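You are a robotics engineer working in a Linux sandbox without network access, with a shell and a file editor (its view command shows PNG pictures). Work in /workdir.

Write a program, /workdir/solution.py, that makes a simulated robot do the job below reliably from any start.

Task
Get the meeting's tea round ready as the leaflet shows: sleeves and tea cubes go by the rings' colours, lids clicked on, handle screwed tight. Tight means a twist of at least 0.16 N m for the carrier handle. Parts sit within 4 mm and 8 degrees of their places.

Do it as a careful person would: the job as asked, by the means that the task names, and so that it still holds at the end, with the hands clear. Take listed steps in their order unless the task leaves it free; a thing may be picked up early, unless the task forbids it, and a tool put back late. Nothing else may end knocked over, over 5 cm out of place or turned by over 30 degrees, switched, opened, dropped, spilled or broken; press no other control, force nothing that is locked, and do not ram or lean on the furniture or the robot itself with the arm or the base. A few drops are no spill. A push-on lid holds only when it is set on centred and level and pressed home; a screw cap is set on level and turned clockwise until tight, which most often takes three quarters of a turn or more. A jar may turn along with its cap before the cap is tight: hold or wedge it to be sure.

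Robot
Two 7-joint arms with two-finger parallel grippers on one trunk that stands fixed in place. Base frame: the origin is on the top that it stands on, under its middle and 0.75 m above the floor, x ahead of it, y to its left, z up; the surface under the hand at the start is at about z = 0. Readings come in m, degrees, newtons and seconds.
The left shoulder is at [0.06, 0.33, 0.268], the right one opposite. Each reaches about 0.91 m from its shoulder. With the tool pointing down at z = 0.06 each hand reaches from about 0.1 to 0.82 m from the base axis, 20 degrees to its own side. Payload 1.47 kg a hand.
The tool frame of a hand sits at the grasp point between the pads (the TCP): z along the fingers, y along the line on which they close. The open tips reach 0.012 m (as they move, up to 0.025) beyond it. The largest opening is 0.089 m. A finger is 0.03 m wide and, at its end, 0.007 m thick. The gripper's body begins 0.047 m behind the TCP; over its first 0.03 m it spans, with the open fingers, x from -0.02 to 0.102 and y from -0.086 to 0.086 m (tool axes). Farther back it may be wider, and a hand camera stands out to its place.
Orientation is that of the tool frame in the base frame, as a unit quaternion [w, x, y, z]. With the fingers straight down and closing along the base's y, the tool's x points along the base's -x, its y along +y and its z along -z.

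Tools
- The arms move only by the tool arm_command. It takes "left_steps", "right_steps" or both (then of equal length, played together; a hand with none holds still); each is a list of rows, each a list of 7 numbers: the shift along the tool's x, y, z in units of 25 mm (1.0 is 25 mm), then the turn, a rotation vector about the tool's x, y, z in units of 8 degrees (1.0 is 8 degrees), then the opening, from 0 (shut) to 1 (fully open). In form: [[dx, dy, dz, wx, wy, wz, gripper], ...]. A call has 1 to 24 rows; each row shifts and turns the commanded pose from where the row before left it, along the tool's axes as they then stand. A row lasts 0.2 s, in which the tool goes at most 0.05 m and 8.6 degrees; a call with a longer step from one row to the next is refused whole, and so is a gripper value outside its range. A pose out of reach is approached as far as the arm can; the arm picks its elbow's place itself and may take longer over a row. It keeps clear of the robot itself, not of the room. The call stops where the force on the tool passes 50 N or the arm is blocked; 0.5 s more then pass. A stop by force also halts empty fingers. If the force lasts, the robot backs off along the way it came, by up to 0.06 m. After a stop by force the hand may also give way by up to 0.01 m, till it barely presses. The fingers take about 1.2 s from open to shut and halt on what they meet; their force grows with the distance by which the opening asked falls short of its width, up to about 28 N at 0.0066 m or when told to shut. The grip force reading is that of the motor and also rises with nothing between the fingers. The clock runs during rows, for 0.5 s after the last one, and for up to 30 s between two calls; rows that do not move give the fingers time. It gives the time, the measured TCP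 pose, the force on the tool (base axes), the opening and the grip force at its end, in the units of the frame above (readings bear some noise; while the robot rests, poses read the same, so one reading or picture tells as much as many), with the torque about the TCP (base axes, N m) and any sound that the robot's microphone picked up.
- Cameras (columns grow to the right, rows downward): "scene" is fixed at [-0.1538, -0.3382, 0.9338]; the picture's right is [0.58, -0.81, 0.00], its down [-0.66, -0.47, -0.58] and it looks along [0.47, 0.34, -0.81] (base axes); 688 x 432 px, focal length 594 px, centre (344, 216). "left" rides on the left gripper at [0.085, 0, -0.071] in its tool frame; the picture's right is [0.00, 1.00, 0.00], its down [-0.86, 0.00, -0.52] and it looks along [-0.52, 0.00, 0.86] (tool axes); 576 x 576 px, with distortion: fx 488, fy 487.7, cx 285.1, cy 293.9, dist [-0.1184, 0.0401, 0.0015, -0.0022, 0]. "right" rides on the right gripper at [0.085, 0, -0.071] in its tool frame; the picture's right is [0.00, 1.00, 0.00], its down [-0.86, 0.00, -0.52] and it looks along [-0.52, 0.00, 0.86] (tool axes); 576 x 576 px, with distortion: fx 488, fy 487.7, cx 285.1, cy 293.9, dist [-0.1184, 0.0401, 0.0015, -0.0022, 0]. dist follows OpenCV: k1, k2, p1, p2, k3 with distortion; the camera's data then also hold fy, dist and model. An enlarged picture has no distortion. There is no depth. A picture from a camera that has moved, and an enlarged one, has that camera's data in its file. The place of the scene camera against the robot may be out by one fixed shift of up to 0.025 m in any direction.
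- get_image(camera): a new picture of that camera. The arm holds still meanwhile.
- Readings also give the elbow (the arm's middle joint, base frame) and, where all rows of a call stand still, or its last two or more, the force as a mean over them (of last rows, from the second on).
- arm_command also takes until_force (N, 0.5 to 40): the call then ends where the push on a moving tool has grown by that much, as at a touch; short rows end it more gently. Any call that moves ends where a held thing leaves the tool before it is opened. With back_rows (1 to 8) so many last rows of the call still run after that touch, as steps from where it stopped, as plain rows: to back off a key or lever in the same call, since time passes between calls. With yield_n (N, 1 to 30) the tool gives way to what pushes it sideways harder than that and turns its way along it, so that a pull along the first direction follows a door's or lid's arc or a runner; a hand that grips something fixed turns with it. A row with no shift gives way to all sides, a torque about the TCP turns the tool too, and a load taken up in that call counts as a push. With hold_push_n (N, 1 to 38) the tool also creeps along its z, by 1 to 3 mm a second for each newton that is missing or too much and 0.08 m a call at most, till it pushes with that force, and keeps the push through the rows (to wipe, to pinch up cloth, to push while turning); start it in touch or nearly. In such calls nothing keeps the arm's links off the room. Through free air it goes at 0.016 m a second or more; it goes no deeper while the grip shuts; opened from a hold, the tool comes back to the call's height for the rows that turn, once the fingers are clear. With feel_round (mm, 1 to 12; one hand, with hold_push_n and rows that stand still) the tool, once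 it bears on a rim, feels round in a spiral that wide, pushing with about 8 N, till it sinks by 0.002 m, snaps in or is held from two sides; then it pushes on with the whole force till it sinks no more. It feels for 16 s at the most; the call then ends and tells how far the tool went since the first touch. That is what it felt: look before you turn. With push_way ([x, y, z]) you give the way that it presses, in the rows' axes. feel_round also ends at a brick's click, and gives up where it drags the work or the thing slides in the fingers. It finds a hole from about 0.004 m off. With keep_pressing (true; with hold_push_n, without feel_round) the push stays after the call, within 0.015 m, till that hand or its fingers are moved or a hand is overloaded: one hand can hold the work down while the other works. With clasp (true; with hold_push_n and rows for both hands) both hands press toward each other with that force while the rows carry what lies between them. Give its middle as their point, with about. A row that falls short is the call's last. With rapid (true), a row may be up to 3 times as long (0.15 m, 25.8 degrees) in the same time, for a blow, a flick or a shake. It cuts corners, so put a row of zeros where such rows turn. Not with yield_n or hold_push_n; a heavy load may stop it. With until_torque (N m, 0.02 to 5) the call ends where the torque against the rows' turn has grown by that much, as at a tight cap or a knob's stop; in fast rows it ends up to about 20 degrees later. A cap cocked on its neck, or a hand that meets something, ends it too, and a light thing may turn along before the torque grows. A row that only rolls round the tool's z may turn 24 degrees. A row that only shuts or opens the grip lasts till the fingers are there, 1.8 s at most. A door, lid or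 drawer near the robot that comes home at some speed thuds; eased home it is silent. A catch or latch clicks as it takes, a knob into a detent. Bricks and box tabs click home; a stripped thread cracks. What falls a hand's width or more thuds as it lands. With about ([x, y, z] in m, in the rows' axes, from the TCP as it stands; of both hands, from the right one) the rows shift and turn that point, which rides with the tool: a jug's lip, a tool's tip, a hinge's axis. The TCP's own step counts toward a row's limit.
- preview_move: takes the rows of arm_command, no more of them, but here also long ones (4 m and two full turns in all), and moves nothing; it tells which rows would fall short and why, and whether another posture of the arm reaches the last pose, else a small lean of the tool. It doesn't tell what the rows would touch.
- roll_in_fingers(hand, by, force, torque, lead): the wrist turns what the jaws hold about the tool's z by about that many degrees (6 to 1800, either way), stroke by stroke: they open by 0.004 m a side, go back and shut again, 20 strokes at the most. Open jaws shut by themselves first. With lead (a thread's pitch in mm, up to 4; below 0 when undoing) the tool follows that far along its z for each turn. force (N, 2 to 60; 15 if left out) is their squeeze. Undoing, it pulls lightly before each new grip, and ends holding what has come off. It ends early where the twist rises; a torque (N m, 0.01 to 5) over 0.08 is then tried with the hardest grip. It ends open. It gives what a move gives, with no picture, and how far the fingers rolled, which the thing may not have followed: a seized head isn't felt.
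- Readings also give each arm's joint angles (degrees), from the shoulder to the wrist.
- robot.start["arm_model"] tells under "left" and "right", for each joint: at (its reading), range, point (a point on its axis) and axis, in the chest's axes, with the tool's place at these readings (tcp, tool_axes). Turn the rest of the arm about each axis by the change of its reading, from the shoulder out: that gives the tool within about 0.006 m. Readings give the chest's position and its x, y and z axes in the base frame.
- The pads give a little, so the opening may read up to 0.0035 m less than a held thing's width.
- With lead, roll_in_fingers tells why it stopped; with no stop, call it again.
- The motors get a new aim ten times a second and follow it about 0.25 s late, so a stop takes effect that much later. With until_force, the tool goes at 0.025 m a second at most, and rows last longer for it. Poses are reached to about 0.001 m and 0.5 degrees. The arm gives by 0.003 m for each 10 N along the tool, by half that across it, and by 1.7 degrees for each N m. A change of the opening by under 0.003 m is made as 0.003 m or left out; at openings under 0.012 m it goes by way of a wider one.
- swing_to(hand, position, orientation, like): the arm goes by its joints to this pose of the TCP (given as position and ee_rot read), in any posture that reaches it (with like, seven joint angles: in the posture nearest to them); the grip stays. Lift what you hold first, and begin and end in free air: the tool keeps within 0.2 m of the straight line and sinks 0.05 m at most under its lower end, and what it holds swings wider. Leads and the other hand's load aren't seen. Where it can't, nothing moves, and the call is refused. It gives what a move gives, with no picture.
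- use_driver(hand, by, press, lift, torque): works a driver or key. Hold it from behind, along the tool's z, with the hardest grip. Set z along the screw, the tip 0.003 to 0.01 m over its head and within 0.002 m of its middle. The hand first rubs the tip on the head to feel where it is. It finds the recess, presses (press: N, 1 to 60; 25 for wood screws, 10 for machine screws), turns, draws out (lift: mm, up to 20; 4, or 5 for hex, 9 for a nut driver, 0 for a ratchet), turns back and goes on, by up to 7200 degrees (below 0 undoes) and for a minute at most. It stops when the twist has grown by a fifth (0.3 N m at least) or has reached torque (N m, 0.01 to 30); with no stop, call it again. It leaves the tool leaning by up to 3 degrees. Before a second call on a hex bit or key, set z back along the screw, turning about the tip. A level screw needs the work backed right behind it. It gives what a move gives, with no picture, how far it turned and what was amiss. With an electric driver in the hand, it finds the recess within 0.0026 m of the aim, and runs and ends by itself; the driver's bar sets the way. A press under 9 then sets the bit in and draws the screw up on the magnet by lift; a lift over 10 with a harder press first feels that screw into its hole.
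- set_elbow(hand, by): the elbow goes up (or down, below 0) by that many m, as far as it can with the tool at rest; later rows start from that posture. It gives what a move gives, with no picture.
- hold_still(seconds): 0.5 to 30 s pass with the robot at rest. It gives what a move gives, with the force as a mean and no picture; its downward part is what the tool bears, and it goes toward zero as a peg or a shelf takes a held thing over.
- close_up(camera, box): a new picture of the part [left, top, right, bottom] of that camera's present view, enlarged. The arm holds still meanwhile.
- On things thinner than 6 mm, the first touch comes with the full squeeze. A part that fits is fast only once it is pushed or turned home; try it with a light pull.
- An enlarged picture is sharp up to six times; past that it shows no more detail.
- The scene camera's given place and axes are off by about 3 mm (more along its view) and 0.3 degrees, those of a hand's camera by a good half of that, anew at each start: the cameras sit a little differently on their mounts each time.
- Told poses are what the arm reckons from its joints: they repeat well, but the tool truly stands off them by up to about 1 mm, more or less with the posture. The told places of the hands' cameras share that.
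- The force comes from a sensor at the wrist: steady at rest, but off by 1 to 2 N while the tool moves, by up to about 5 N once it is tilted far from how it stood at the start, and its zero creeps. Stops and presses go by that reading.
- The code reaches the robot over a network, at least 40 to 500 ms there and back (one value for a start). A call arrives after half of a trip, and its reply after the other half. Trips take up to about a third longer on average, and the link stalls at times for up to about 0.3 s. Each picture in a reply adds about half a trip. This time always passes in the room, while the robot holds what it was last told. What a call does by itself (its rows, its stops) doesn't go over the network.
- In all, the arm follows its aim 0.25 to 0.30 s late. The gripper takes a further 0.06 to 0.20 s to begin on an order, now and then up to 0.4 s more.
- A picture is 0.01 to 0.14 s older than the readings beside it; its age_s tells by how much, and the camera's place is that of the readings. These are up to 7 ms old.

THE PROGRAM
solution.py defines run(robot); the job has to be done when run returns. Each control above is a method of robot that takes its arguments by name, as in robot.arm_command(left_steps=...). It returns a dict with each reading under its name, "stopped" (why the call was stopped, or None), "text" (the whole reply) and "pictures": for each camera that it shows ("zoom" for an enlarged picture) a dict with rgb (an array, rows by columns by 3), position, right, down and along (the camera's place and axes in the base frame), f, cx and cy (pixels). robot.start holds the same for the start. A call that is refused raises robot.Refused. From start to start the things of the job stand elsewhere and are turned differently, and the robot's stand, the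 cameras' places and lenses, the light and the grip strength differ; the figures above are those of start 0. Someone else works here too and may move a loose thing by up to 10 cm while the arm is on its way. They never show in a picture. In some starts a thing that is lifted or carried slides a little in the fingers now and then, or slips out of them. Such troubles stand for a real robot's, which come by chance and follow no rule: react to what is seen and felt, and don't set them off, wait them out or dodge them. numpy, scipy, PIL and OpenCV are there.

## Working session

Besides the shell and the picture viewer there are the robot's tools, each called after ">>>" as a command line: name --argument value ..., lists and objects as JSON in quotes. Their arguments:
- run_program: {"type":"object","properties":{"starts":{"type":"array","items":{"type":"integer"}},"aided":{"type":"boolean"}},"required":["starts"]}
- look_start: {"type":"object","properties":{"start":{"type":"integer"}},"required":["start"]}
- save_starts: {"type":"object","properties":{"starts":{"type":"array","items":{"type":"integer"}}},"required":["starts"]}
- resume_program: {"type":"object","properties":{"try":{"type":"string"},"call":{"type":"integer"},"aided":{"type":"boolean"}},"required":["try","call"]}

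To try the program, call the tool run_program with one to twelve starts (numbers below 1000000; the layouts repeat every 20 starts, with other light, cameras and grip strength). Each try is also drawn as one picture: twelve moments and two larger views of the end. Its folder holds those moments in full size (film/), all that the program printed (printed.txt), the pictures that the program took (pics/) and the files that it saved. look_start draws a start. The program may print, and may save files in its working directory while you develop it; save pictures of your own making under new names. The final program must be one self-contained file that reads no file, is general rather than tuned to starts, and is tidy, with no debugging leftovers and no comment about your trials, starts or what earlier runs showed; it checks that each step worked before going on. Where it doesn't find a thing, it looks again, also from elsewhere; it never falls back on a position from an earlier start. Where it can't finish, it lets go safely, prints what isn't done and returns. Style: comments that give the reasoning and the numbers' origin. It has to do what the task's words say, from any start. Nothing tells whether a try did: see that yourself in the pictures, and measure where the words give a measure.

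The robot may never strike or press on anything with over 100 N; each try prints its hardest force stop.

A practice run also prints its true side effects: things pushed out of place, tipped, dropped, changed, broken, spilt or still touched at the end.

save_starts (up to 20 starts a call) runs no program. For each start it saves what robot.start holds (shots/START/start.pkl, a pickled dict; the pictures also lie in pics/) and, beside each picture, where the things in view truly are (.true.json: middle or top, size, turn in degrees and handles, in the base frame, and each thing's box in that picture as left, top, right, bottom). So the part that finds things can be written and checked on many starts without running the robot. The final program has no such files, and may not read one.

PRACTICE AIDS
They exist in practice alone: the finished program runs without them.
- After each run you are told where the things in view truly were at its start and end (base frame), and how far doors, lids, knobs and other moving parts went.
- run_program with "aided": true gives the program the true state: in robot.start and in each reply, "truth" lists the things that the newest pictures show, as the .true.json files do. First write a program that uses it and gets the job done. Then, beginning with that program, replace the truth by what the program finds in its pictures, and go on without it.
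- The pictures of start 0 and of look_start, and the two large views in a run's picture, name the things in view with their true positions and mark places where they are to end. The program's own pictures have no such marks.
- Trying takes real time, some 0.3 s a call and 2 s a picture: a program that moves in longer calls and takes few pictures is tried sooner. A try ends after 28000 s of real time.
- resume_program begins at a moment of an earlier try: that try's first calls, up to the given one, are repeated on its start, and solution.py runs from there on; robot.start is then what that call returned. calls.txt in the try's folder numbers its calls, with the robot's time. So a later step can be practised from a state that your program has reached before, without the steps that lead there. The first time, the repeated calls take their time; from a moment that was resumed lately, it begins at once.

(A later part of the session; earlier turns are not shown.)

View /workdir/dev/m0.png

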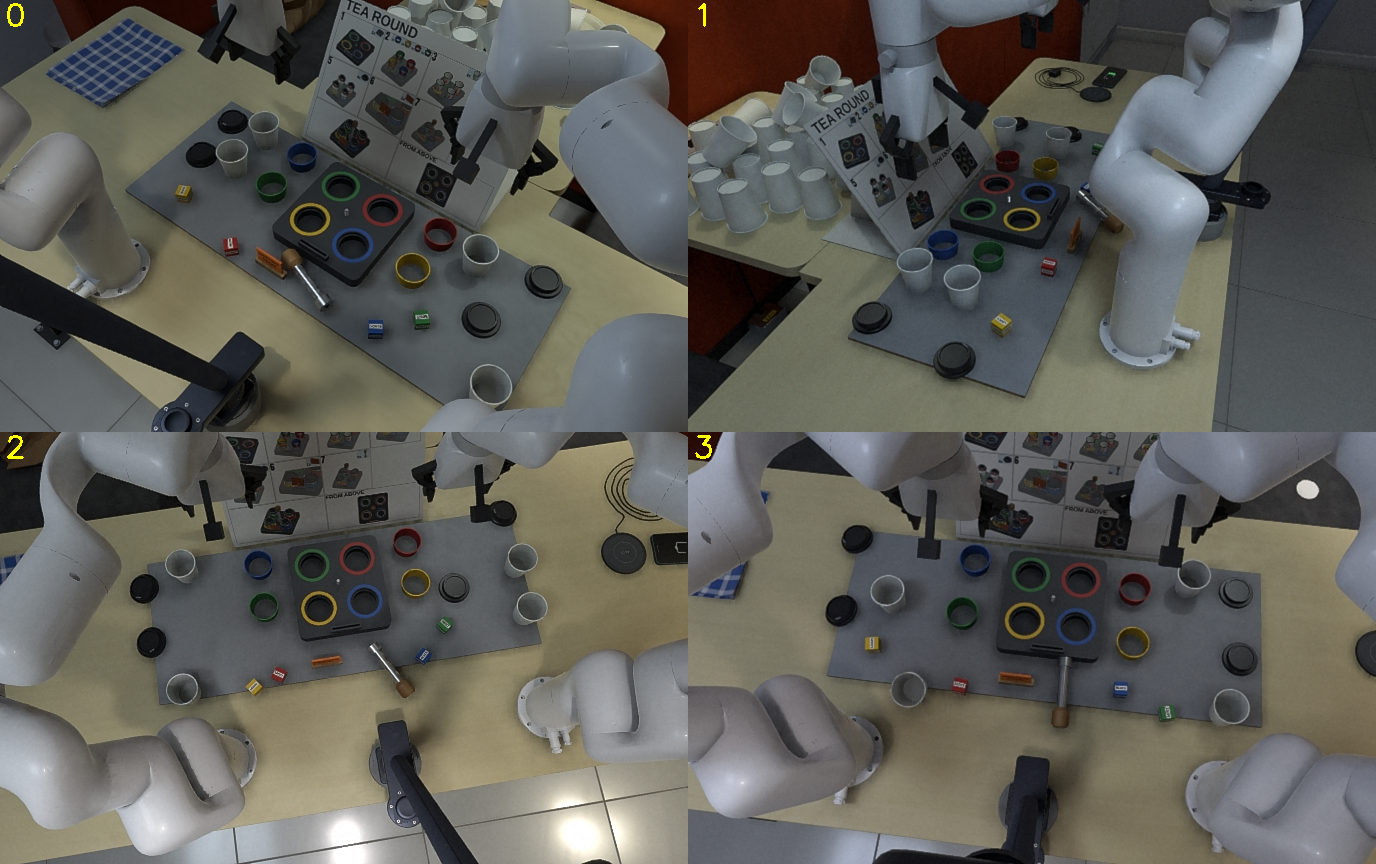

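View /workdir/dev/m4.png

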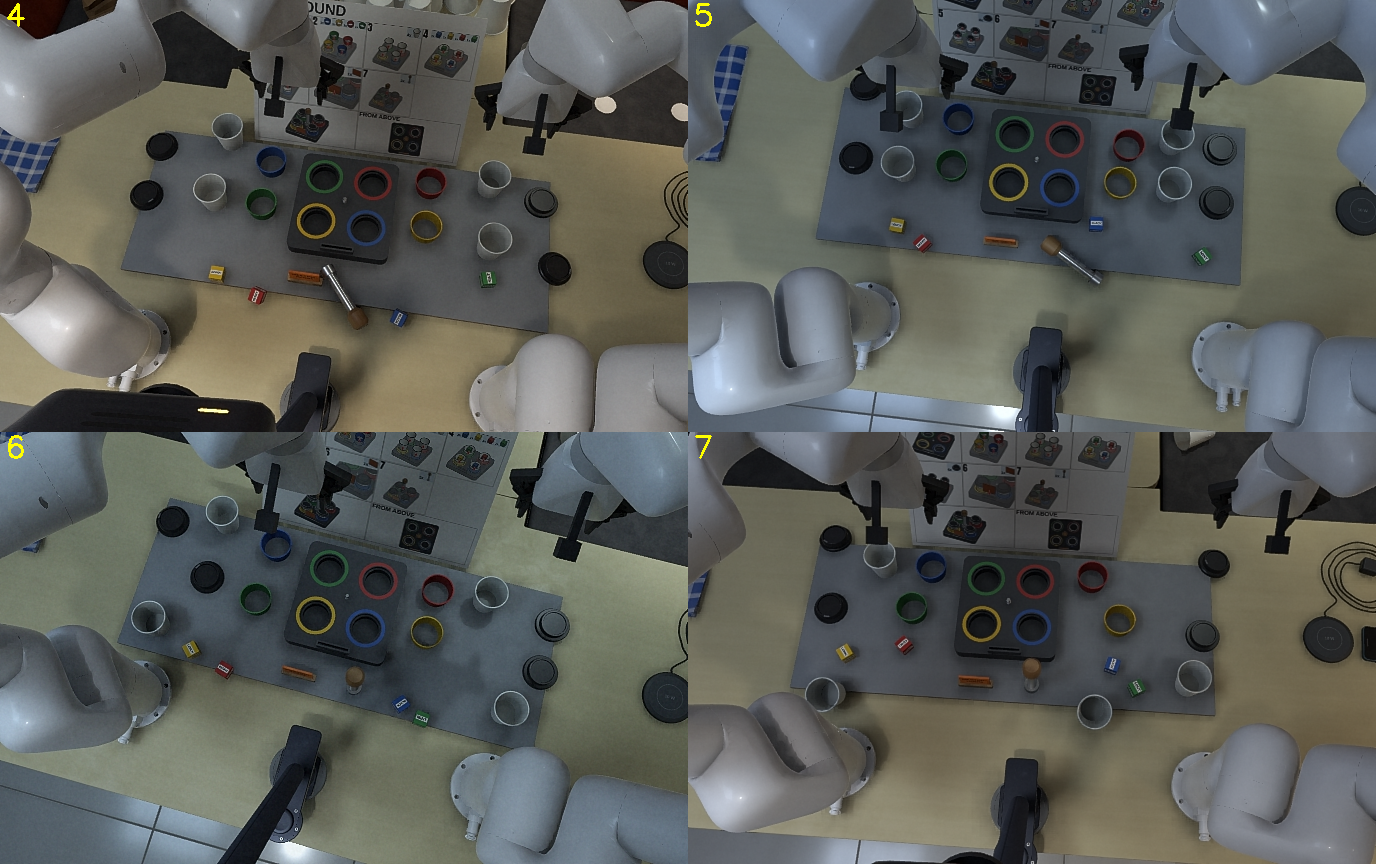

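View /workdir/dev/m8.png

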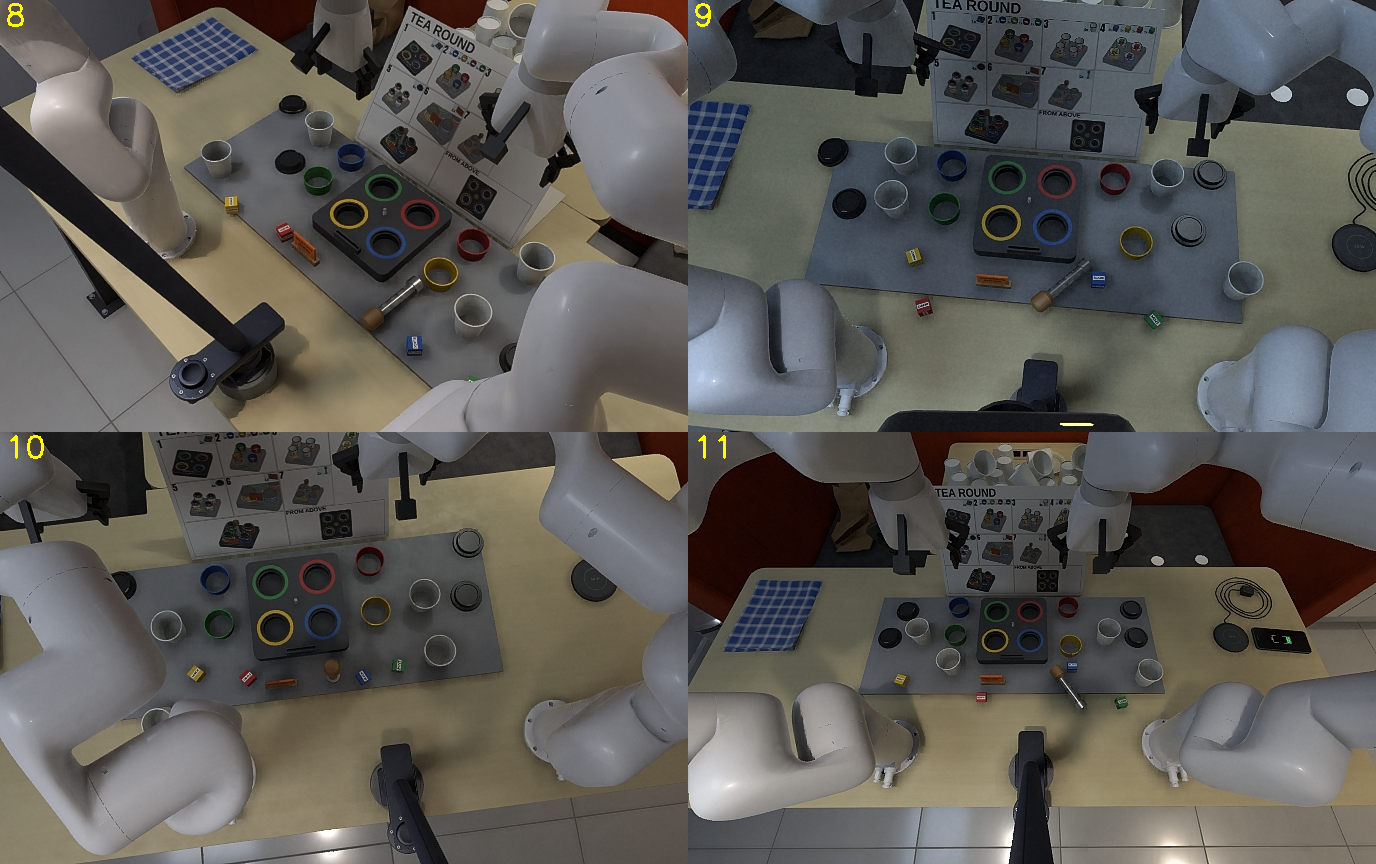

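View /workdir/dev/m12.png

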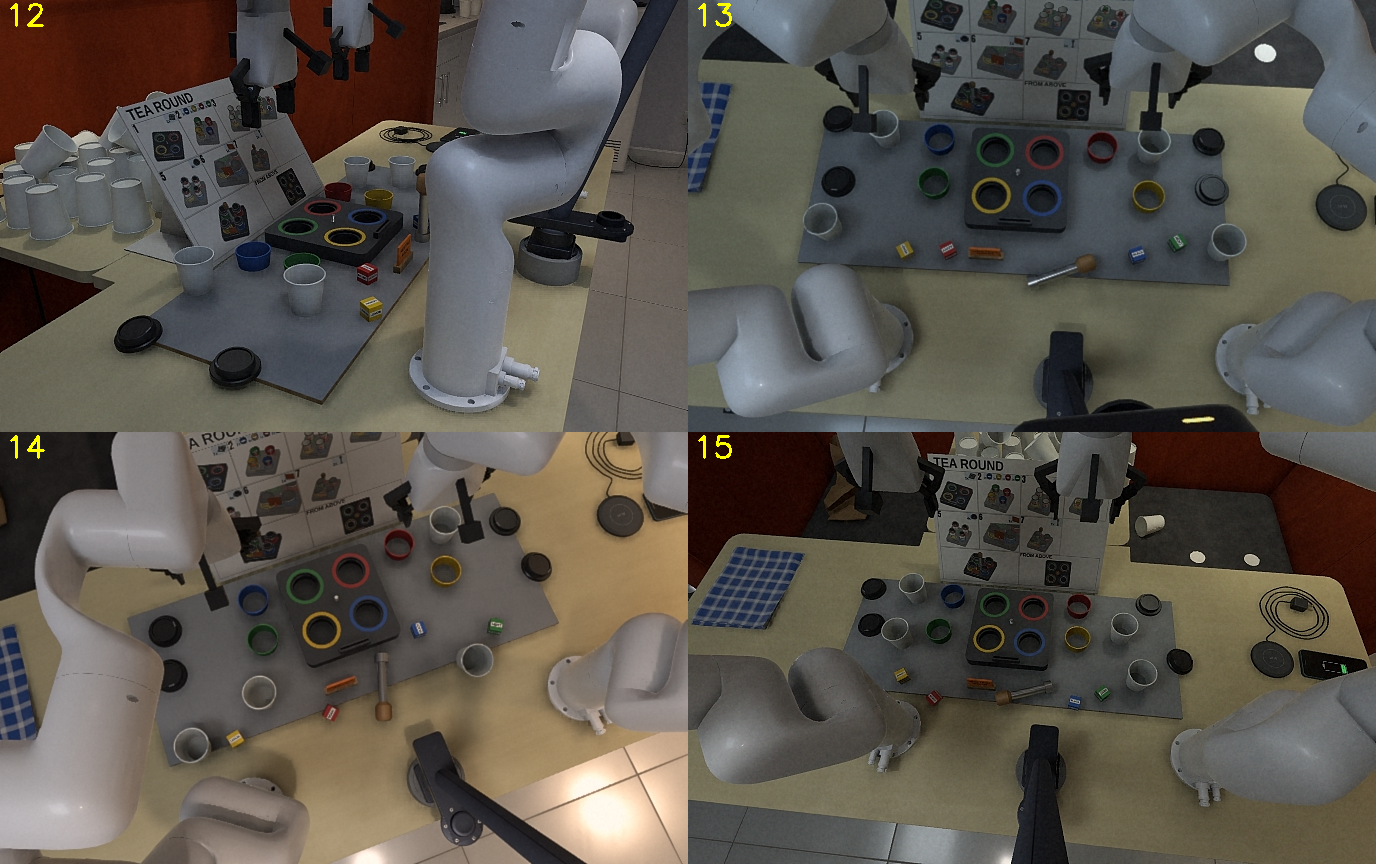

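View /workdir/dev/m16.png

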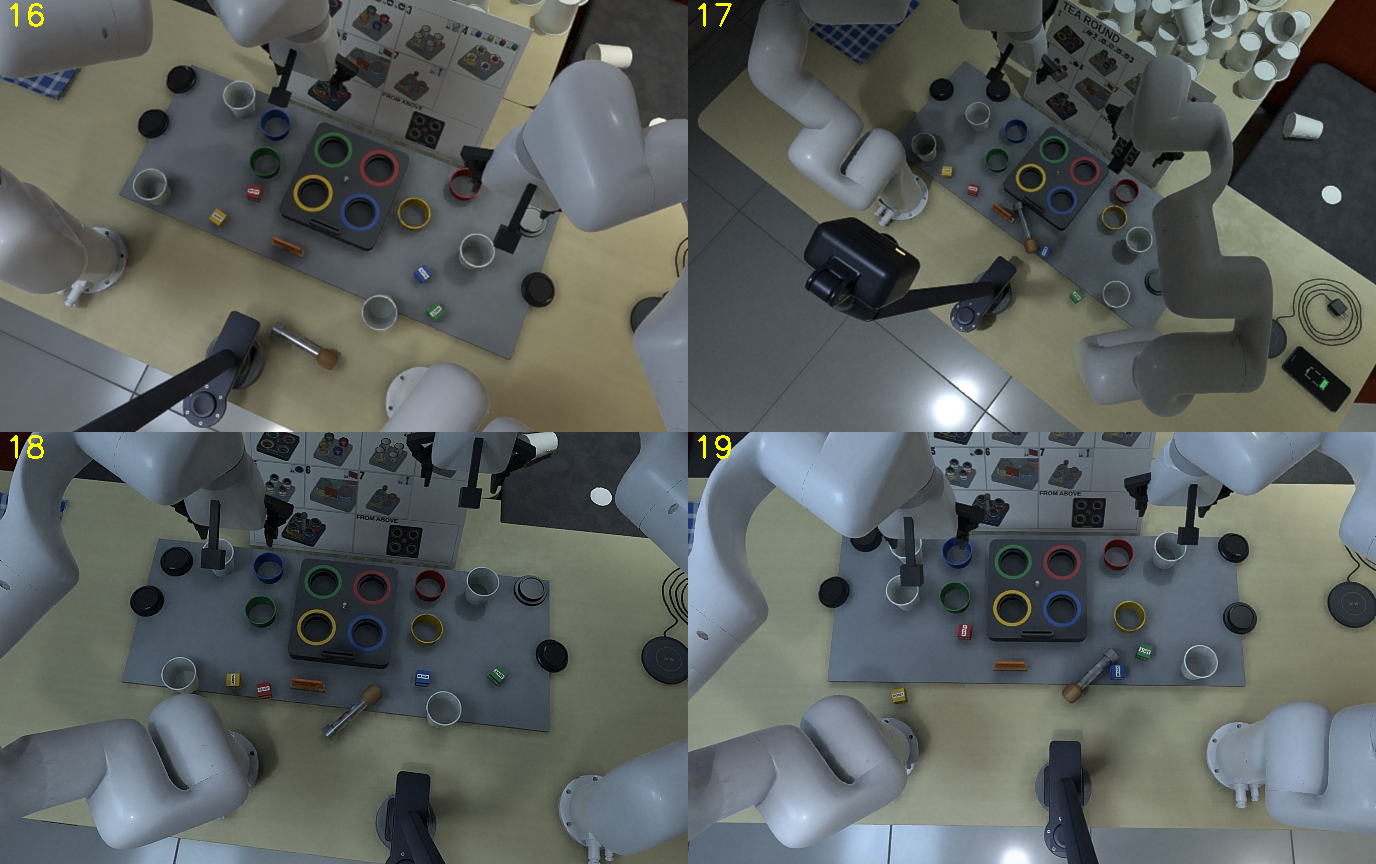

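```bash
cd /workdir; cat > dev/tr.py <<'E'
import json,glob
for s in range(20):
    th={}
    for f in glob.glob(f'shots/{s}/pics/*.true.json'):
        for t in json.load(open(f))['things']:
            th[(t['name'],tuple(t['centre']))]=t
    print('--',s,len(th))
    print('  '.join(f"{k[0].replace('cup sleeve','S').replace('tea cube','C').replace('small tea cup','cup').replace('cup lid','lid').replace(' ','')}({k[1][0]*1000:.0f},{k[1][1]*1000:.0f},{k[1][2]*1000:.0f}{'' if not t['tilt'] else ' T'+str(t['tilt'])}{' Y%d'%t['yaw'] if ('card' in k[0] or 'handle' in k[0] or 'carrier' in k[0]) else ''})" for k,t in sorted(th.items())))
E
python3 dev/tr.py; grep -ho '"name": "[a-z ]*"' shots/*/pics/*.true.json | sort | uniq -c
```

```text
-- 0 16
blueS(452,210,22)  blueC(229,-119,20)  lid(345,388,17)  lid(452,400,17)  lid(482,-305,17)  greenS(357,210,22)  greenC(288,-171,20)  redS(452,-110,22)  redC(210,183,20)  roomcard(222,100,31 Y-90)  cup(237,-317,38)  cup(357,305,38)  cup(439,-192,38)  cup(452,305,38)  yellowS(357,-110,22)  yellowC(247,338,20)
-- 1 16
blueS(452,260,22)  blueC(243,-16,20)  lid(316,481,17)  lid(484,454,17)  lid(508,-254,15 T12)  greenS(357,260,22)  greenC(265,-193,20)  redS(452,-60,22)  redC(243,244,20)  roomcard(222,150,31 Y-90)  cup(356,364,38)  cup(357,-155,38)  cup(452,355,38)  cup(501,-161,38)  yellowS(357,-60,22)  yellowC(271,400,20)
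-- 2 16
blueS(452,210,22)  blueC(202,-98,20)  lid(325,455,16 T12)  lid(446,461,15 T11)  lid(494,-335,14 T10)  greenS(357,210,22)  greenC(260,-154,20)  redS(452,-110,22)  redC(211,199,20)  roomcard(222,100,31 Y-90)  cup(205,385,38)  cup(258,-325,38)  cup(364,-331,38)  cup(465,364,38)  yellowS(357,-110,22)  yellowC(194,252,20)
-- 3 16
blueS(452,160,22)  blueC(227,-140,20)  lid(322,402,16 T14)  lid(452,-350,17)  lid(480,407,14 T9)  greenS(338,167,22)  greenC(193,-225,20)  redS(428,-152,22)  redC(198,149,20)  roomcard(222,50,31 Y-90)  cup(178,231,35 T17)  cup(207,-326,38)  cup(350,304,38)  cup(452,-255,38)  yellowS(316,-155,22)  yellowC(257,322,20)
-- 4 16
blueS(452,160,22)  blueC(177,-131,16 T25)  lid(348,393,17)  lid(451,-381,17)  lid(461,394,17)  greenS(357,160,22)  greenC(272,-284,20)  redS(452,-160,22)  redC(179,131,16 T28)  roomcard(222,50,31 Y-90)  cup(337,-284,38)  cup(357,255,38)  cup(468,-277,38)  cup(496,254,38)  yellowS(357,-160,22)  yellowC(206,212,20)
-- 5 16
blueS(452,210,22)  blueC(275,-73,20)  lid(357,400,17)  lid(452,-300,17)  lid(509,406,15 T12)  greenS(357,210,22)  greenC(236,-273,20)  redS(434,-121,22)  redC(203,244,20)  roomcard(222,100,31 Y-90)  cup(342,303,38)  cup(357,-205,38)  cup(452,-205,38)  cup(452,305,38)  yellowS(357,-110,22)  yellowC(231,295,20)
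-- 6 16
blueS(402,160,22)  blueC(166,-146,20)  lid(310,274,17)  lid(389,-389,17)  lid(403,376,17)  greenS(287,166,22)  greenC(149,-188,20)  redS(393,-161,22)  redC(143,184,20)  roomcard(172,50,31 Y-90)  cup(194,335,38)  cup(202,-332,38)  cup(402,-255,38)  cup(427,270,38)  yellowS(307,-160,22)  yellowC(163,254,20)
-- 7 16
blueS(452,210,22)  blueC(272,-154,20)  lid(357,400,17)  lid(509,-358,13 T8)  lid(513,419,15 T11)  greenS(361,237,22)  greenC(231,-200,20)  redS(452,-110,22)  redC(286,243,20)  roomcard(222,100,31 Y-90)  cup(178,365,35 T17)  cup(180,-120,36 T19)  cup(247,-297,38)  cup(452,305,38)  yellowS(362,-165,22)  yellowC(262,351,20)
-- 8 16
blueS(452,210,22)  blueC(221,-168,20)  lid(359,299,17)  lid(485,434,15 T10)  lid(509,-307,15 T12)  greenS(357,210,22)  greenC(233,-281,20)  redS(452,-110,22)  redC(223,160,20)  roomcard(222,100,31 Y-90)  cup(240,384,38)  cup(317,-206,38)  cup(452,305,38)  cup(483,-218,38)  yellowS(357,-110,22)  yellowC(194,284,20)
-- 9 16
blueS(452,210,22)  blueC(244,-89,20)  lid(357,400,17)  lid(469,461,15 T11)  lid(488,-300,17)  greenS(357,210,22)  greenC(181,-191,17 T19)  redS(452,-110,22)  redC(166,219,12 T90)  roomcard(222,100,31 Y-90)  cup(256,-340,38)  cup(357,305,38)  cup(452,-205,38)  cup(452,305,38)  yellowS(320,-154,22)  yellowC(255,251,20)
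-- 10 16
blueS(452,310,22)  blueC(215,35,20)  lid(357,500,17)  lid(469,511,17)  lid(472,-224,17)  greenS(357,310,22)  greenC(228,-38,20)  redS(452,-10,22)  redC(242,264,20)  roomcard(222,200,31 Y-90)  cup(177,435,35 T16)  cup(241,-117,38)  cup(357,-105,38)  cup(357,405,38)  yellowS(343,-7,22)  yellowC(263,365,20)
-- 11 16
blueS(452,210,22)  blueC(262,-110,20)  lid(357,400,17)  lid(448,366,17)  lid(452,-300,17)  greenS(357,210,22)  greenC(165,-230,12 T90)  redS(452,-110,22)  redC(179,126,16 T22)  roomcard(222,100,31 Y-90)  cup(232,-299,38)  cup(264,210,38)  cup(354,-210,38)  cup(357,305,38)  yellowS(321,-108,22)  yellowC(223,337,20)
-- 12 16
blueS(452,210,22)  blueC(243,-52,20)  lid(317,449,17)  lid(326,-348,17)  lid(482,450,14 T10)  lid(489,-318,17)  greenS(357,210,22)  redS(452,-110,22)  redC(256,175,20)  roomcard(222,100,31 Y-90)  cup(305,290,38)  cup(361,-252,38)  cup(452,-205,38)  cup(487,315,38)  yellowS(357,-110,22)  yellowC(210,265,20)
-- 13 16
blueS(452,260,22)  blueC(236,-128,20)  lid(357,450,17)  lid(486,-276,16 T10)  lid(497,474,15 T12)  greenS(357,260,22)  greenC(264,-203,20)  redS(452,-60,22)  redC(226,220,20)  roomcard(222,150,31 Y-90)  cup(258,449,38)  cup(259,-284,38)  cup(452,-155,38)  cup(458,366,38)  yellowS(351,-149,22)  yellowC(220,298,20)
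-- 14 16
blueS(441,202,22)  blueC(273,-80,20)  lid(357,400,17)  lid(431,-341,17)  lid(447,385,17)  greenS(357,210,22)  greenC(227,-223,20)  redS(452,-110,22)  redC(181,136,17 T19)  roomcard(222,100,31 Y-90)  cup(179,-150,35 T19)  cup(205,388,38)  cup(253,246,38)  cup(452,-205,38)  yellowS(365,-175,22)  yellowC(195,317,20)
-- 15 16
blueS(402,260,22)  blueC(151,-61,20)  lid(307,450,17)  lid(414,478,17)  lid(433,-239,17)  greenS(298,273,22)  greenC(179,-122,20)  redS(402,-60,22)  redC(133,249,17 T21)  roomcard(172,150,31 Y-90)  cup(218,-200,38)  cup(271,360,38)  cup(335,-164,38)  cup(402,355,38)  yellowS(307,-60,22)  yellowC(176,333,20)
-- 16 16
blueS(438,126,22)  blueC(273,-249,20)  lid(351,360,15 T11)  lid(452,-400,17)  lid(461,353,16 T13)  greenS(357,110,22)  greenC(217,-294,20)  redS(466,-261,22)  redC(294,104,20)  roomcard(222,0,31 Y-90)  cup(181,-202,36 T22)  cup(223,276,38)  cup(341,-321,38)  cup(452,205,38)  yellowS(372,-192,22)  yellowC(222,144,20)
-- 17 16
blueS(365,207,22)  blueC(157,-41,20)  lid(346,442,17)  lid(395,-345,17)  lid(434,321,17)  greenS(273,196,22)  greenC(118,-165,12 T90)  redS(402,-110,22)  redC(176,196,20)  roomcard(172,100,31 Y-90)  cup(168,-236,38)  cup(185,355,38)  cup(307,-205,38)  cup(331,301,38)  yellowS(326,-126,22)  yellowC(173,277,20)
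-- 18 16
blueS(452,310,22)  blueC(262,-10,20)  lid(359,539,17)  lid(452,500,17)  lid(473,-211,17)  greenS(357,310,22)  greenC(284,-149,20)  redS(452,-10,22)  redC(203,278,20)  roomcard(222,200,31 Y-90)  cup(197,-47,38)  cup(204,427,38)  cup(452,-105,38)  cup(452,405,38)  yellowS(357,-10,22)  yellowC(214,337,20)
-- 19 16
blueS(452,210,22)  blueC(213,-103,20)  lid(372,455,16 T12)  lid(478,-349,15 T11)  lid(492,400,17)  greenS(357,210,22)  greenC(253,-155,20)  redS(452,-110,22)  redC(289,189,20)  roomcard(222,100,31 Y-90)  cup(225,-250,38)  cup(357,305,38)  cup(452,-205,38)  cup(452,305,38)  yellowS(321,-128,22)  yellowC(164,309,12 T90)
     60 "name": "blue cup sleeve"
     60 "name": "blue tea cube"
    183 "name": "cup lid"
     60 "name": "green cup sleeve"
     57 "name": "green tea cube"
     60 "name": "red cup sleeve"
     60 "name": "red tea cube"
     60 "name": "room card"
    240 "name": "small tea cup"
     60 "name": "yellow cup sleeve"
     60 "name": "yellow tea cube"
```

```bash
cd /workdir; cat > dev/base.py <<'E'
import numpy as np, cv2, pickle, time
from scipy.spatial.transform import Rotation as Rot
def qR(q): return Rot.from_quat([q[1],q[2],q[3],q[0]]).as_matrix()
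def Rq(R):
    q=Rot.from_matrix(R).as_quat(); return [float(q[3]),float(q[0]),float(q[1]),float(q[2])]
def Rz(d): return Rot.from_euler('z',d,degrees=True).as_matrix()
def Ry(d): return Rot.from_euler('y',d,degrees=True).as_matrix()
def Rx(d): return Rot.from_euler('x',d,degrees=True).as_matrix()
DOWN=np.diag([-1.,1,-1])
class B:
    def __init__(s,robot):
        s.r=robot; s.last=robot.start; s.g={h:min(1,robot.start[h+'_width']/0.0888) for h in('left','right')}
    def pose(s,h): return np.array(s.last[h+'_position']),qR(s.last[h+'_ee_rot'])
    def rows(s,h,p,R,g,step=0.04,turn=8.0):
        p0,R0=s.pose(h); p=np.array(p,float)
        rv=Rot.from_matrix(R0.T@R).as_rotvec()
        n=int(max(1,np.ceil(np.linalg.norm(p-p0)/step),np.ceil(np.degrees(np.linalg.norm(rv))/turn)))
        out=[];Rc=R0
        for i in range(n):
            out.append([*map(float,Rc.T@(p-p0)/n/0.025),*map(float,np.degrees(rv)/n/8),float(g)])
            Rc=Rc@Rot.from_rotvec(rv/n).as_matrix()
        return out
    def go(s,h,p,R,g=None,step=0.04,turn=8.0,**k):
        if g is not None: s.g[h]=g
        rows=s.rows(h,p,R,s.g[h],step,turn)
        for i in range(0,len(rows),24):
            s.last=s.r.arm_command(**{h+'_steps':rows[i:i+24]},**k)
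            if s.last['stopped']: print('stopped',s.last['stopped']); break
        return s.last
E
cat dev/base.py > solution.py; cat >> solution.py <<'E'
def run(robot):
    b=B(robot)
    r=b.go('right',[0.35,-0.3,0.3],DOWN)
    print(r['text']); print(list(r.keys()), list(r['pictures'].keys()))
    r=b.go('left',[0.40,0.06,0.30],Ry(-10)@DOWN)
    print(r['text'])
    r=robot.get_image(camera='left'); print(r['text'], list(r.keys()))
    r=b.go('left',[0.44,0.06,0.36],Ry(-0)@DOWN)
    r=robot.get_image(camera='left')
    r=b.go('left',[0.46,0.06,0.26],Ry(-20)@DOWN)
    r=robot.get_image(camera='left')
    r=robot.close_up(camera='left',box=[100,100,300,300]); print(r['text']); print({k:(v if k!='rgb' else v.shape) for k,v in r['pictures']['zoom'].items()})
    r=robot.close_up(camera='scene',box=[240,0,490,160]); print(r['text'])
E
```

```text
(no output)
```

>>> run_program --starts '[9]' --aided true

```text
start 9: the program ran to its end; ended at 7 s after 9 calls; force stops 0; side effects: none; picture: runs/003_start9/film.png
truly, at the start (base frame, m): green cup sleeve middle [0.357, 0.21, 0.022], turned -90.0 degrees; small tea cup middle [0.452, 0.305, 0.038], turned -90.0 degrees; green tea cube middle [0.181, -0.191, 0.017], turned -133.0 degrees; red cup sleeve middle [0.452, -0.11, 0.022], turned -90.0 degrees; small tea cup middle [0.452, -0.205, 0.038], turned -90.0 degrees; red tea cube middle [0.166, 0.219, 0.012], turned 23.0 degrees; yellow cup sleeve middle [0.32, -0.154, 0.022], turned 114.0 degrees; small tea cup middle [0.357, 0.305, 0.038], turned -90.0 degrees; yellow tea cube middle [0.255, 0.251, 0.02], turned -154.0 degrees; blue cup sleeve middle [0.452, 0.21, 0.022], turned -90.0 degrees; small tea cup middle [0.256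, -0.34, 0.038], turned 41.0 degrees; blue tea cube middle [0.244, -0.089, 0.02], turned -87.0 degrees; room card middle [0.222, 0.1, 0.031], turned -90.0 degrees; cup lid middle [0.469, 0.461, 0.015], turned -87.0 degrees; cup lid middle [0.488, -0.3, 0.017], turned -165.0 degrees; cup lid middle [0.357, 0.4, 0.017], turned -90.0 degrees
truly, at the end (base frame, m): green cup sleeve middle [0.357, 0.21, 0.022], turned -90.0 degrees; small tea cup middle [0.452, 0.305, 0.038], turned -90.0 degrees; green tea cube middle [0.181, -0.191, 0.017], turned -133.0 degrees; red cup sleeve middle [0.452, -0.11, 0.022], turned -90.0 degrees; small tea cup middle [0.452, -0.205, 0.038], turned -90.0 degrees; red tea cube middle [0.166, 0.219, 0.012], turned 23.0 degrees; yellow cup sleeve middle [0.32, -0.154, 0.022], turned 114.0 degrees; small tea cup middle [0.357, 0.305, 0.038], turned -90.0 degrees; yellow tea cube middle [0.255, 0.251, 0.02], turned -154.0 degrees; blue cup sleeve middle [0.452, 0.21, 0.022], turned -90.0 degrees; small tea cup middle [0.256, -0.34, 0.038], turned 41.0 degrees; blue tea cube middle [0.244, -0.089, 0.02], turned -87.0 degrees; room card middle [0.222, 0.1, 0.031], turned -90.0 degrees; cup lid middle [0.469, 0.461, 0.015], turned -87.0 degrees; cup lid middle [0.488, -0.3, 0.017], turned -165.0 degrees; cup lid middle [0.357, 0.4, 0.017], turned -90.0 degrees
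clock: 1.5
left_position: [0.4627, 0.2729, 0.2945]
left_ee_rot: [0.0, 0.0, 1.0, 0.0]
left_force: [0.0, 0.1, -0.1]
left_moment: [-0.01, 0.01, 0.0]
left_width: 0.0888
left_gripper_force: 0.0
left_joint angles: [73.2, -26.7, -54.0, 119.7, -21.8, 77.7, -152.8]
left_elbow: [0.0711, 0.4421, 0.5439]
right_position: [0.3497, -0.3005, 0.3002]
right_ee_rot: [0.003, 0.001, 1.0, 0.002]
right_force: [0.2, 0.0, 0.0]
right_moment: [-0.01, 0.03, 0.0]
right_width: 0.0888
right_gripper_force: 0.0
right_joint angles: [63.9, -52.8, -38.1, 135.8, -29.4, 89.9, -141.4]
right_elbow: [-0.0032, -0.5309, 0.4779]
right joints allow a turn about the tool's z of: [360.0, -90.0]
chest position: [0.0001, 0.0001, 0.2679]
chest axes: [[1.0, -0.0001, 0.0], [0.0001, 1.0, 0.0], [0.0, 0.0, 1.0]]
['stopped', 'text', 'clock', 'left_position', 'left_ee_rot', 'left_force', 'left_moment', 'left_width', 'left_gripper_force', 'left_joint angles', 'left_elbow', 'right_position', 'right_ee_rot', 'right_force', 'right_moment', 'right_width', 'right_gripper_force', 'right_joint angles', 'right_elbow', "right joints allow a turn about the tool's z of", 'chest position', 'chest axes', 'truth', 'pictures'] []
clock: 3.4
left_position: [0.4, 0.0591, 0.2993]
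left_ee_rot: [0.086, -0.001, 0.996, 0.003]
left_force: [0.5, -0.1, 0.0]
left_moment: [0.02, 0.06, -0.01]
left_width: 0.0888
left_gripper_force: 0.1
left_joint angles: [81.3, -17.8, -34.6, 121.7, -19.0, 67.6, -126.1]
left_elbow: [0.0819, 0.382, 0.56]
right_position: [0.3499, -0.3001, 0.3]
right_ee_rot: [0.0, 0.001, 1.0, 0.0]
right_force: [0.2, -0.1, 0.1]
right_moment: [0.01, 0.03, 0.0]
right_width: 0.0888
right_gripper_force: 0.0
right_joint angles: [64.0, -52.5, -38.2, 135.7, -29.4, 90.0, -141.4]
right_elbow: [-0.002, -0.531, 0.479]
left joints allow a turn about the tool's z of: [80.0, -310.0]
chest position: [0.0001, 0.0001, 0.2679]
chest axes: [[1.0, 0.0, 0.0], [0.0, 1.0, 0.0], [0.0, 0.0, 1.0]]
taken ['stopped', 'text', 'taken', 'truth', 'pictures']
2.78 times; it has an f, cx and cy of its own
{'position': array([0.3561, 0.0603, 0.2968]), 'right': array([0.0014, 1.    , 0.0012]), 'down': array([ 0.6329, -0.0018,  0.7742]), 'along': array([ 7.742e-01, -3.000e-04, -6.329e-01]), 'f': 1357.3, 'cx': 532.3, 'cy': 558.9, 'age_s': 0.046, 'rgb': (576, 576, 3)}
2.70 times; it has an f, cx and cy of its own
```

```bash
cd /workdir; ls -R runs/003_start9; cat runs/003_start9/calls.txt | cut -c1-200; cat runs/003_start9/pics/*zoom*.json | cut -c1-400
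```

```text
runs/003_start9:
calls.txt
film
film.png
pics
printed.txt
solution.py

runs/003_start9/film:
00_0s.png
01_0s.png
02_0s.png
03_6s.png
04_6s.png
05_6s.png
06_6s.png
07_6s.png
08_6s.png
09_7s.png
10_7s.png
11_7s.png

runs/003_start9/pics:
000_left.json
000_left.png
000_right.json
000_right.png
000_scene.json
000_scene.png
003_left.json
003_left.png
005_left.json
005_left.png
008_left.json
008_left.png
009_zoom.json
009_zoom.png
010_zoom.json
010_zoom.png
1 1.5 s arm_command
2 3.4 s arm_command
3 3.5 s get_image
4 4.8 s arm_command
5 4.9 s get_image
6 6.3 s arm_command
7 6.4 s get_image
8 6.6 s close_up
9 6.8 s close_up
{"position": [0.3561, 0.0603, 0.2968], "right": [0.0014, 1.0, 0.0012], "down": [0.6329, -0.0018, 0.7742], "along": [0.7742, -0.0003, -0.6329], "f": 1357.3, "cx": 532.3, "cy": 558.9, "age_s": 0.046}{"position": [-0.1203, -0.0162, 1.0523], "right": [0.0995, -0.995, 0.0], "down": [-0.9033, -0.0903, -0.4193], "along": [0.4172, 0.0417, -0.9078], "f": 1602.3, "cx": 287.3, "cy": 583.2, "age_s": 0.067}
```

View /workdir/runs/003_start9/film.png

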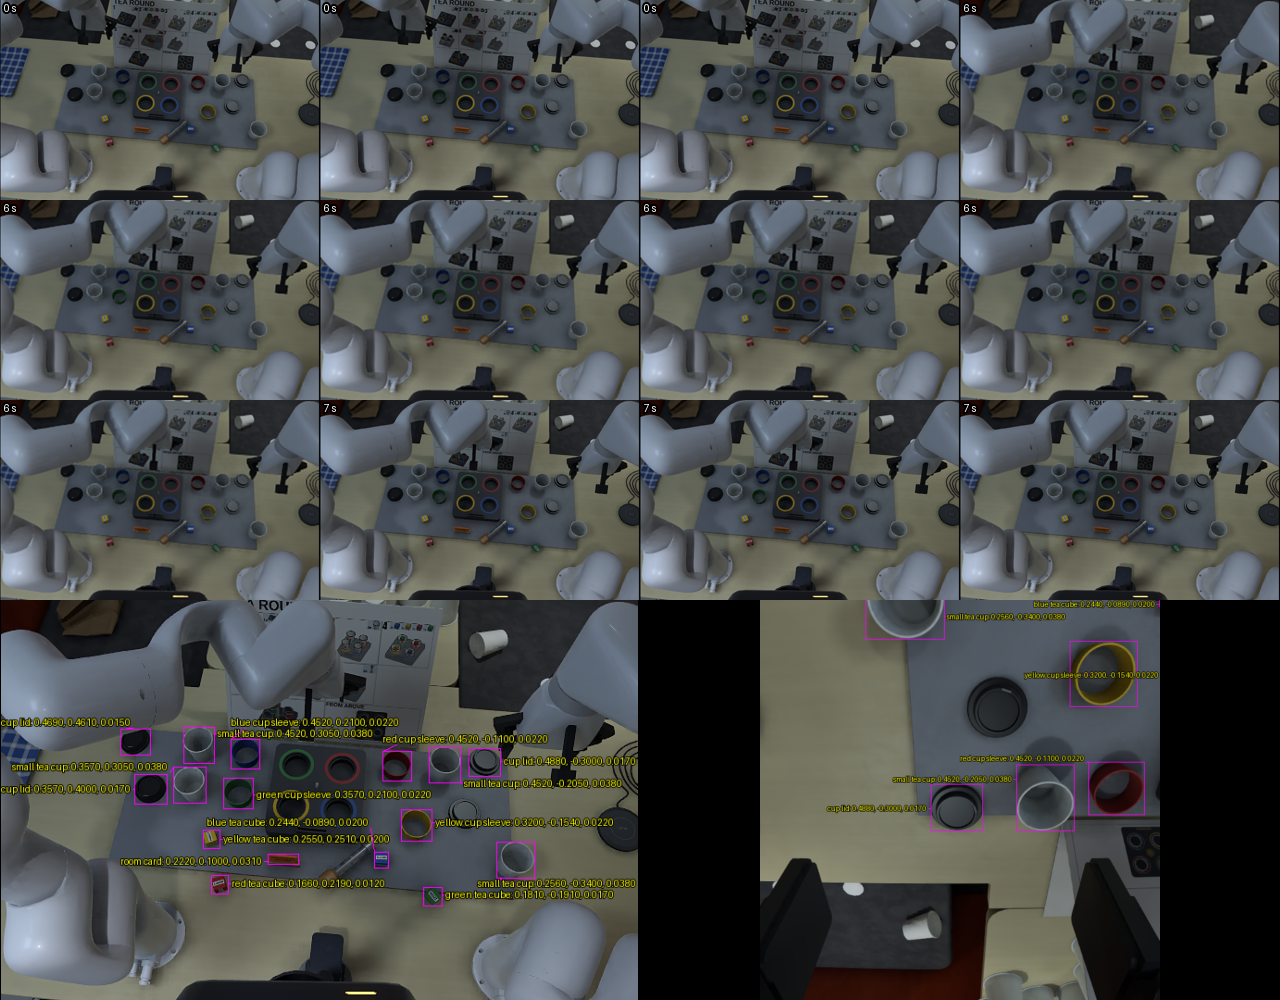

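```bash
cd /workdir; python3 -c "
from PIL import Image
import numpy as np
ims=[np.array(Image.open(f'runs/003_start9/pics/{n}.png').convert('RGB'))[::-1,::-1] for n in ['003_left','005_left','008_left']]
Image.fromarray(np.clip(np.hstack(ims)*1.6,0,255).astype('uint8')).save('dev/v.png')"
```

```text
(no output)
```

View /workdir/dev/v.png

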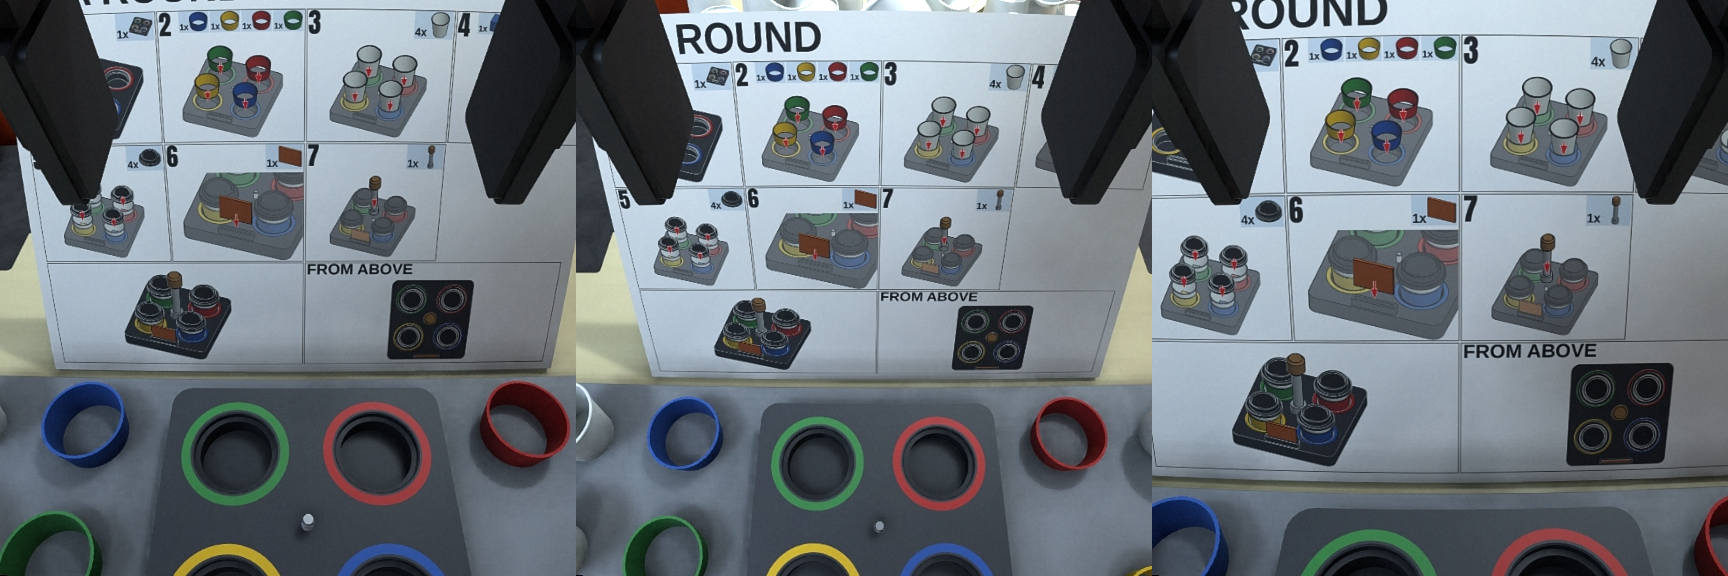

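```bash
cd /workdir; cat >> dev/base.py <<'E'
CAM_T=np.array([0.085,0,-0.071]); CAM_ALONG=np.array([-0.517,0,0.856])
def proj(pic,P):
    P=np.atleast_2d(P)-pic['position']
    x=P@pic['right']/(P@pic['along']); y=P@pic['down']/(P@pic['along'])
    if 'dist' in pic:
        k1,k2,p1,p2,k3=pic['dist']; r2=x*x+y*y; q=1+k1*r2+k2*r2*r2+k3*r2**3
        x,y=x*q+2*p1*x*y+p2*(r2+2*x*x), y*q+p1*(r2+2*y*y)+2*p2*x*y
    return np.stack([pic['f']*x+pic['cx'],pic.get('fy',pic['f'])*y+pic['cy']],1)
def look_pose(target,R,dist):
    return np.array(target)-R@CAM_ALONG*dist-R@CAM_T
def save(name,pic):
    pickle.dump(pic,open(name+'.pkl','wb'))
E
cat dev/base.py > solution.py; cat >> solution.py <<'E'
def run(robot):
    b=B(robot)
    print(robot.start['truth'] if 'truth' in robot.start else None)
    r=b.go('right',[0.35,-0.35,0.3],DOWN)
    r=b.go('left',[0.44,0.13,0.36],Ry(-0)@DOWN)
    r=robot.get_image(camera='left')
    r=b.go('left',[0.44,-0.02,0.36],Ry(-0)@DOWN)
    r=robot.get_image(camera='left')
    r=robot.close_up(camera='left',box=[120,380,320,576])
    r=b.go('left',[0.48,-0.06,0.33],Ry(-20)@DOWN)
    r=robot.get_image(camera='left')
    r=robot.close_up(camera='left',box=[185,300,385,500])
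    r=b.go('left',[0.48,0.06,0.30],Ry(-20)@DOWN)
    r=robot.get_image(camera='left')
    r=robot.close_up(camera='left',box=[285,200,485,400])
    r=robot.close_up(camera='left',box=[85,200,285,400])
    r=robot.close_up(camera='left',box=[300,60,500,260])
    r=robot.close_up(camera='left',box=[60,60,260,260])
    r=b.go('left',[0.48,0.16,0.30],Ry(-20)@DOWN)
    r=robot.get_image(camera='left')
    r=robot.close_up(camera='left',box=[230,200,430,400])
    print([t['name'] for t in r['truth']] if isinstance(r['truth'],list) else r['truth'])
E
```

```text
(no output)
```

>>> run_program --starts '[9]'

```text
start 9: the program crashed; ended at 12 s after 18 calls; force stops 0; side effects: none; picture: runs/004_start9/film.png
truly, at the start (base frame, m): green cup sleeve middle [0.357, 0.21, 0.022], turned -90.0 degrees; small tea cup middle [0.452, 0.305, 0.038], turned -90.0 degrees; green tea cube middle [0.181, -0.191, 0.017], turned -133.0 degrees; red cup sleeve middle [0.452, -0.11, 0.022], turned -90.0 degrees; small tea cup middle [0.452, -0.205, 0.038], turned -90.0 degrees; red tea cube middle [0.166, 0.219, 0.012], turned 23.0 degrees; yellow cup sleeve middle [0.32, -0.154, 0.022], turned 114.0 degrees; small tea cup middle [0.357, 0.305, 0.038], turned -90.0 degrees; yellow tea cube middle [0.255, 0.251, 0.02], turned -154.0 degrees; blue cup sleeve middle [0.452, 0.21, 0.022], turned -90.0 degrees; small tea cup middle [0.256, -0.34, 0.038], turned 41.0 degrees; blue tea cube middle [0.244, -0.089, 0.02], turned -87.0 degrees; room card middle [0.222, 0.1, 0.031], turned -90.0 degrees; cup lid middle [0.469, 0.461, 0.015], turned -87.0 degrees; cup lid middle [0.488, -0.3, 0.017], turned -165.0 degrees; cup lid middle [0.357, 0.4, 0.017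], turned -90.0 degrees
truly, at the end (base frame, m): green cup sleeve middle [0.357, 0.21, 0.022], turned -90.0 degrees; small tea cup middle [0.452, 0.305, 0.038], turned -90.0 degrees; green tea cube middle [0.181, -0.191, 0.017], turned -133.0 degrees; red cup sleeve middle [0.452, -0.11, 0.022], turned -90.0 degrees; small tea cup middle [0.452, -0.205, 0.038], turned -90.0 degrees; red tea cube middle [0.166, 0.219, 0.012], turned 23.0 degrees; yellow cup sleeve middle [0.32, -0.154, 0.022], turned 114.0 degrees; small tea cup middle [0.357, 0.305, 0.038], turned -90.0 degrees; yellow tea cube middle [0.255, 0.251, 0.02], turned -154.0 degrees; blue cup sleeve middle [0.452, 0.21, 0.022], turned -90.0 degrees; small tea cup middle [0.256, -0.34, 0.038], turned 41.0 degrees; blue tea cube middle [0.244, -0.089, 0.02], turned -87.0 degrees; room card middle [0.222, 0.1, 0.031], turned -90.0 degrees; cup lid middle [0.469, 0.461, 0.015], turned -87.0 degrees; cup lid middle [0.488, -0.3, 0.017], turned -165.0 degrees; cup lid middle [0.357, 0.4, 0.017], turned -90.0 degrees
None
Traceback (most recent call last):
  File "solution.py", line 63, in run
    print([t['name'] for t in r['truth']] if isinstance(r['truth'],list) else r['truth'])
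                                                        ~^^^^^^^^^
KeyError: 'truth'
```

```bash
cd /workdir; ls runs/004_start9/pics/*.png | xargs -n1 basename | tr '\n' ' '; cat > dev/sheet.py <<'E'
import sys,glob
from PIL import Image
import numpy as np,cv2,os
# usage: sheet.py cols size gain flip files...
cols,size,gain,flip=int(sys.argv[1]),int(sys.argv[2]),float(sys.argv[3]),int(sys.argv[4])
ims=[]
for f in sys.argv[5:]:
    im=np.array(Image.open(f).convert('RGB'))
    if flip: im=im[::-1,::-1]
    im=(255*np.clip(im/255.,0,1)**(1/gain)).astype('uint8')
    s=size/max(im.shape[:2]); im=cv2.resize(im,None,fx=s,fy=s,interpolation=cv2.INTER_AREA if s<1 else cv2.INTER_CUBIC)
    cv2.putText(im,os.path.basename(f)[:-4],(3,14),0,0.45,(255,255,0),1)
    ims.append(im)
H=max(i.shape[0] for i in ims)
ims=[np.pad(i,((0,H-i.shape[0]),(0,size-i.shape[1]),(0,0))) for i in ims]
while len(ims)%cols: ims.append(np.zeros_like(ims[0]))
Image.fromarray(np.vstack([np.hstack(ims[i:i+cols]) for i in range(0,len(ims),cols)])).save('/workdir/dev/v.png')
E
python3 dev/sheet.py 4 460 1.4 1 runs/004_start9/pics/*zoom.png runs/004_start9/pics/003_left.png
```

```text
000_left.png 000_right.png 000_scene.png 003_left.png 005_left.png 006_zoom.png 009_left.png 010_zoom.png 012_left.png 013_zoom.png 014_zoom.png 015_zoom.png 016_zoom.png 019_left.png 020_zoom.png 
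```

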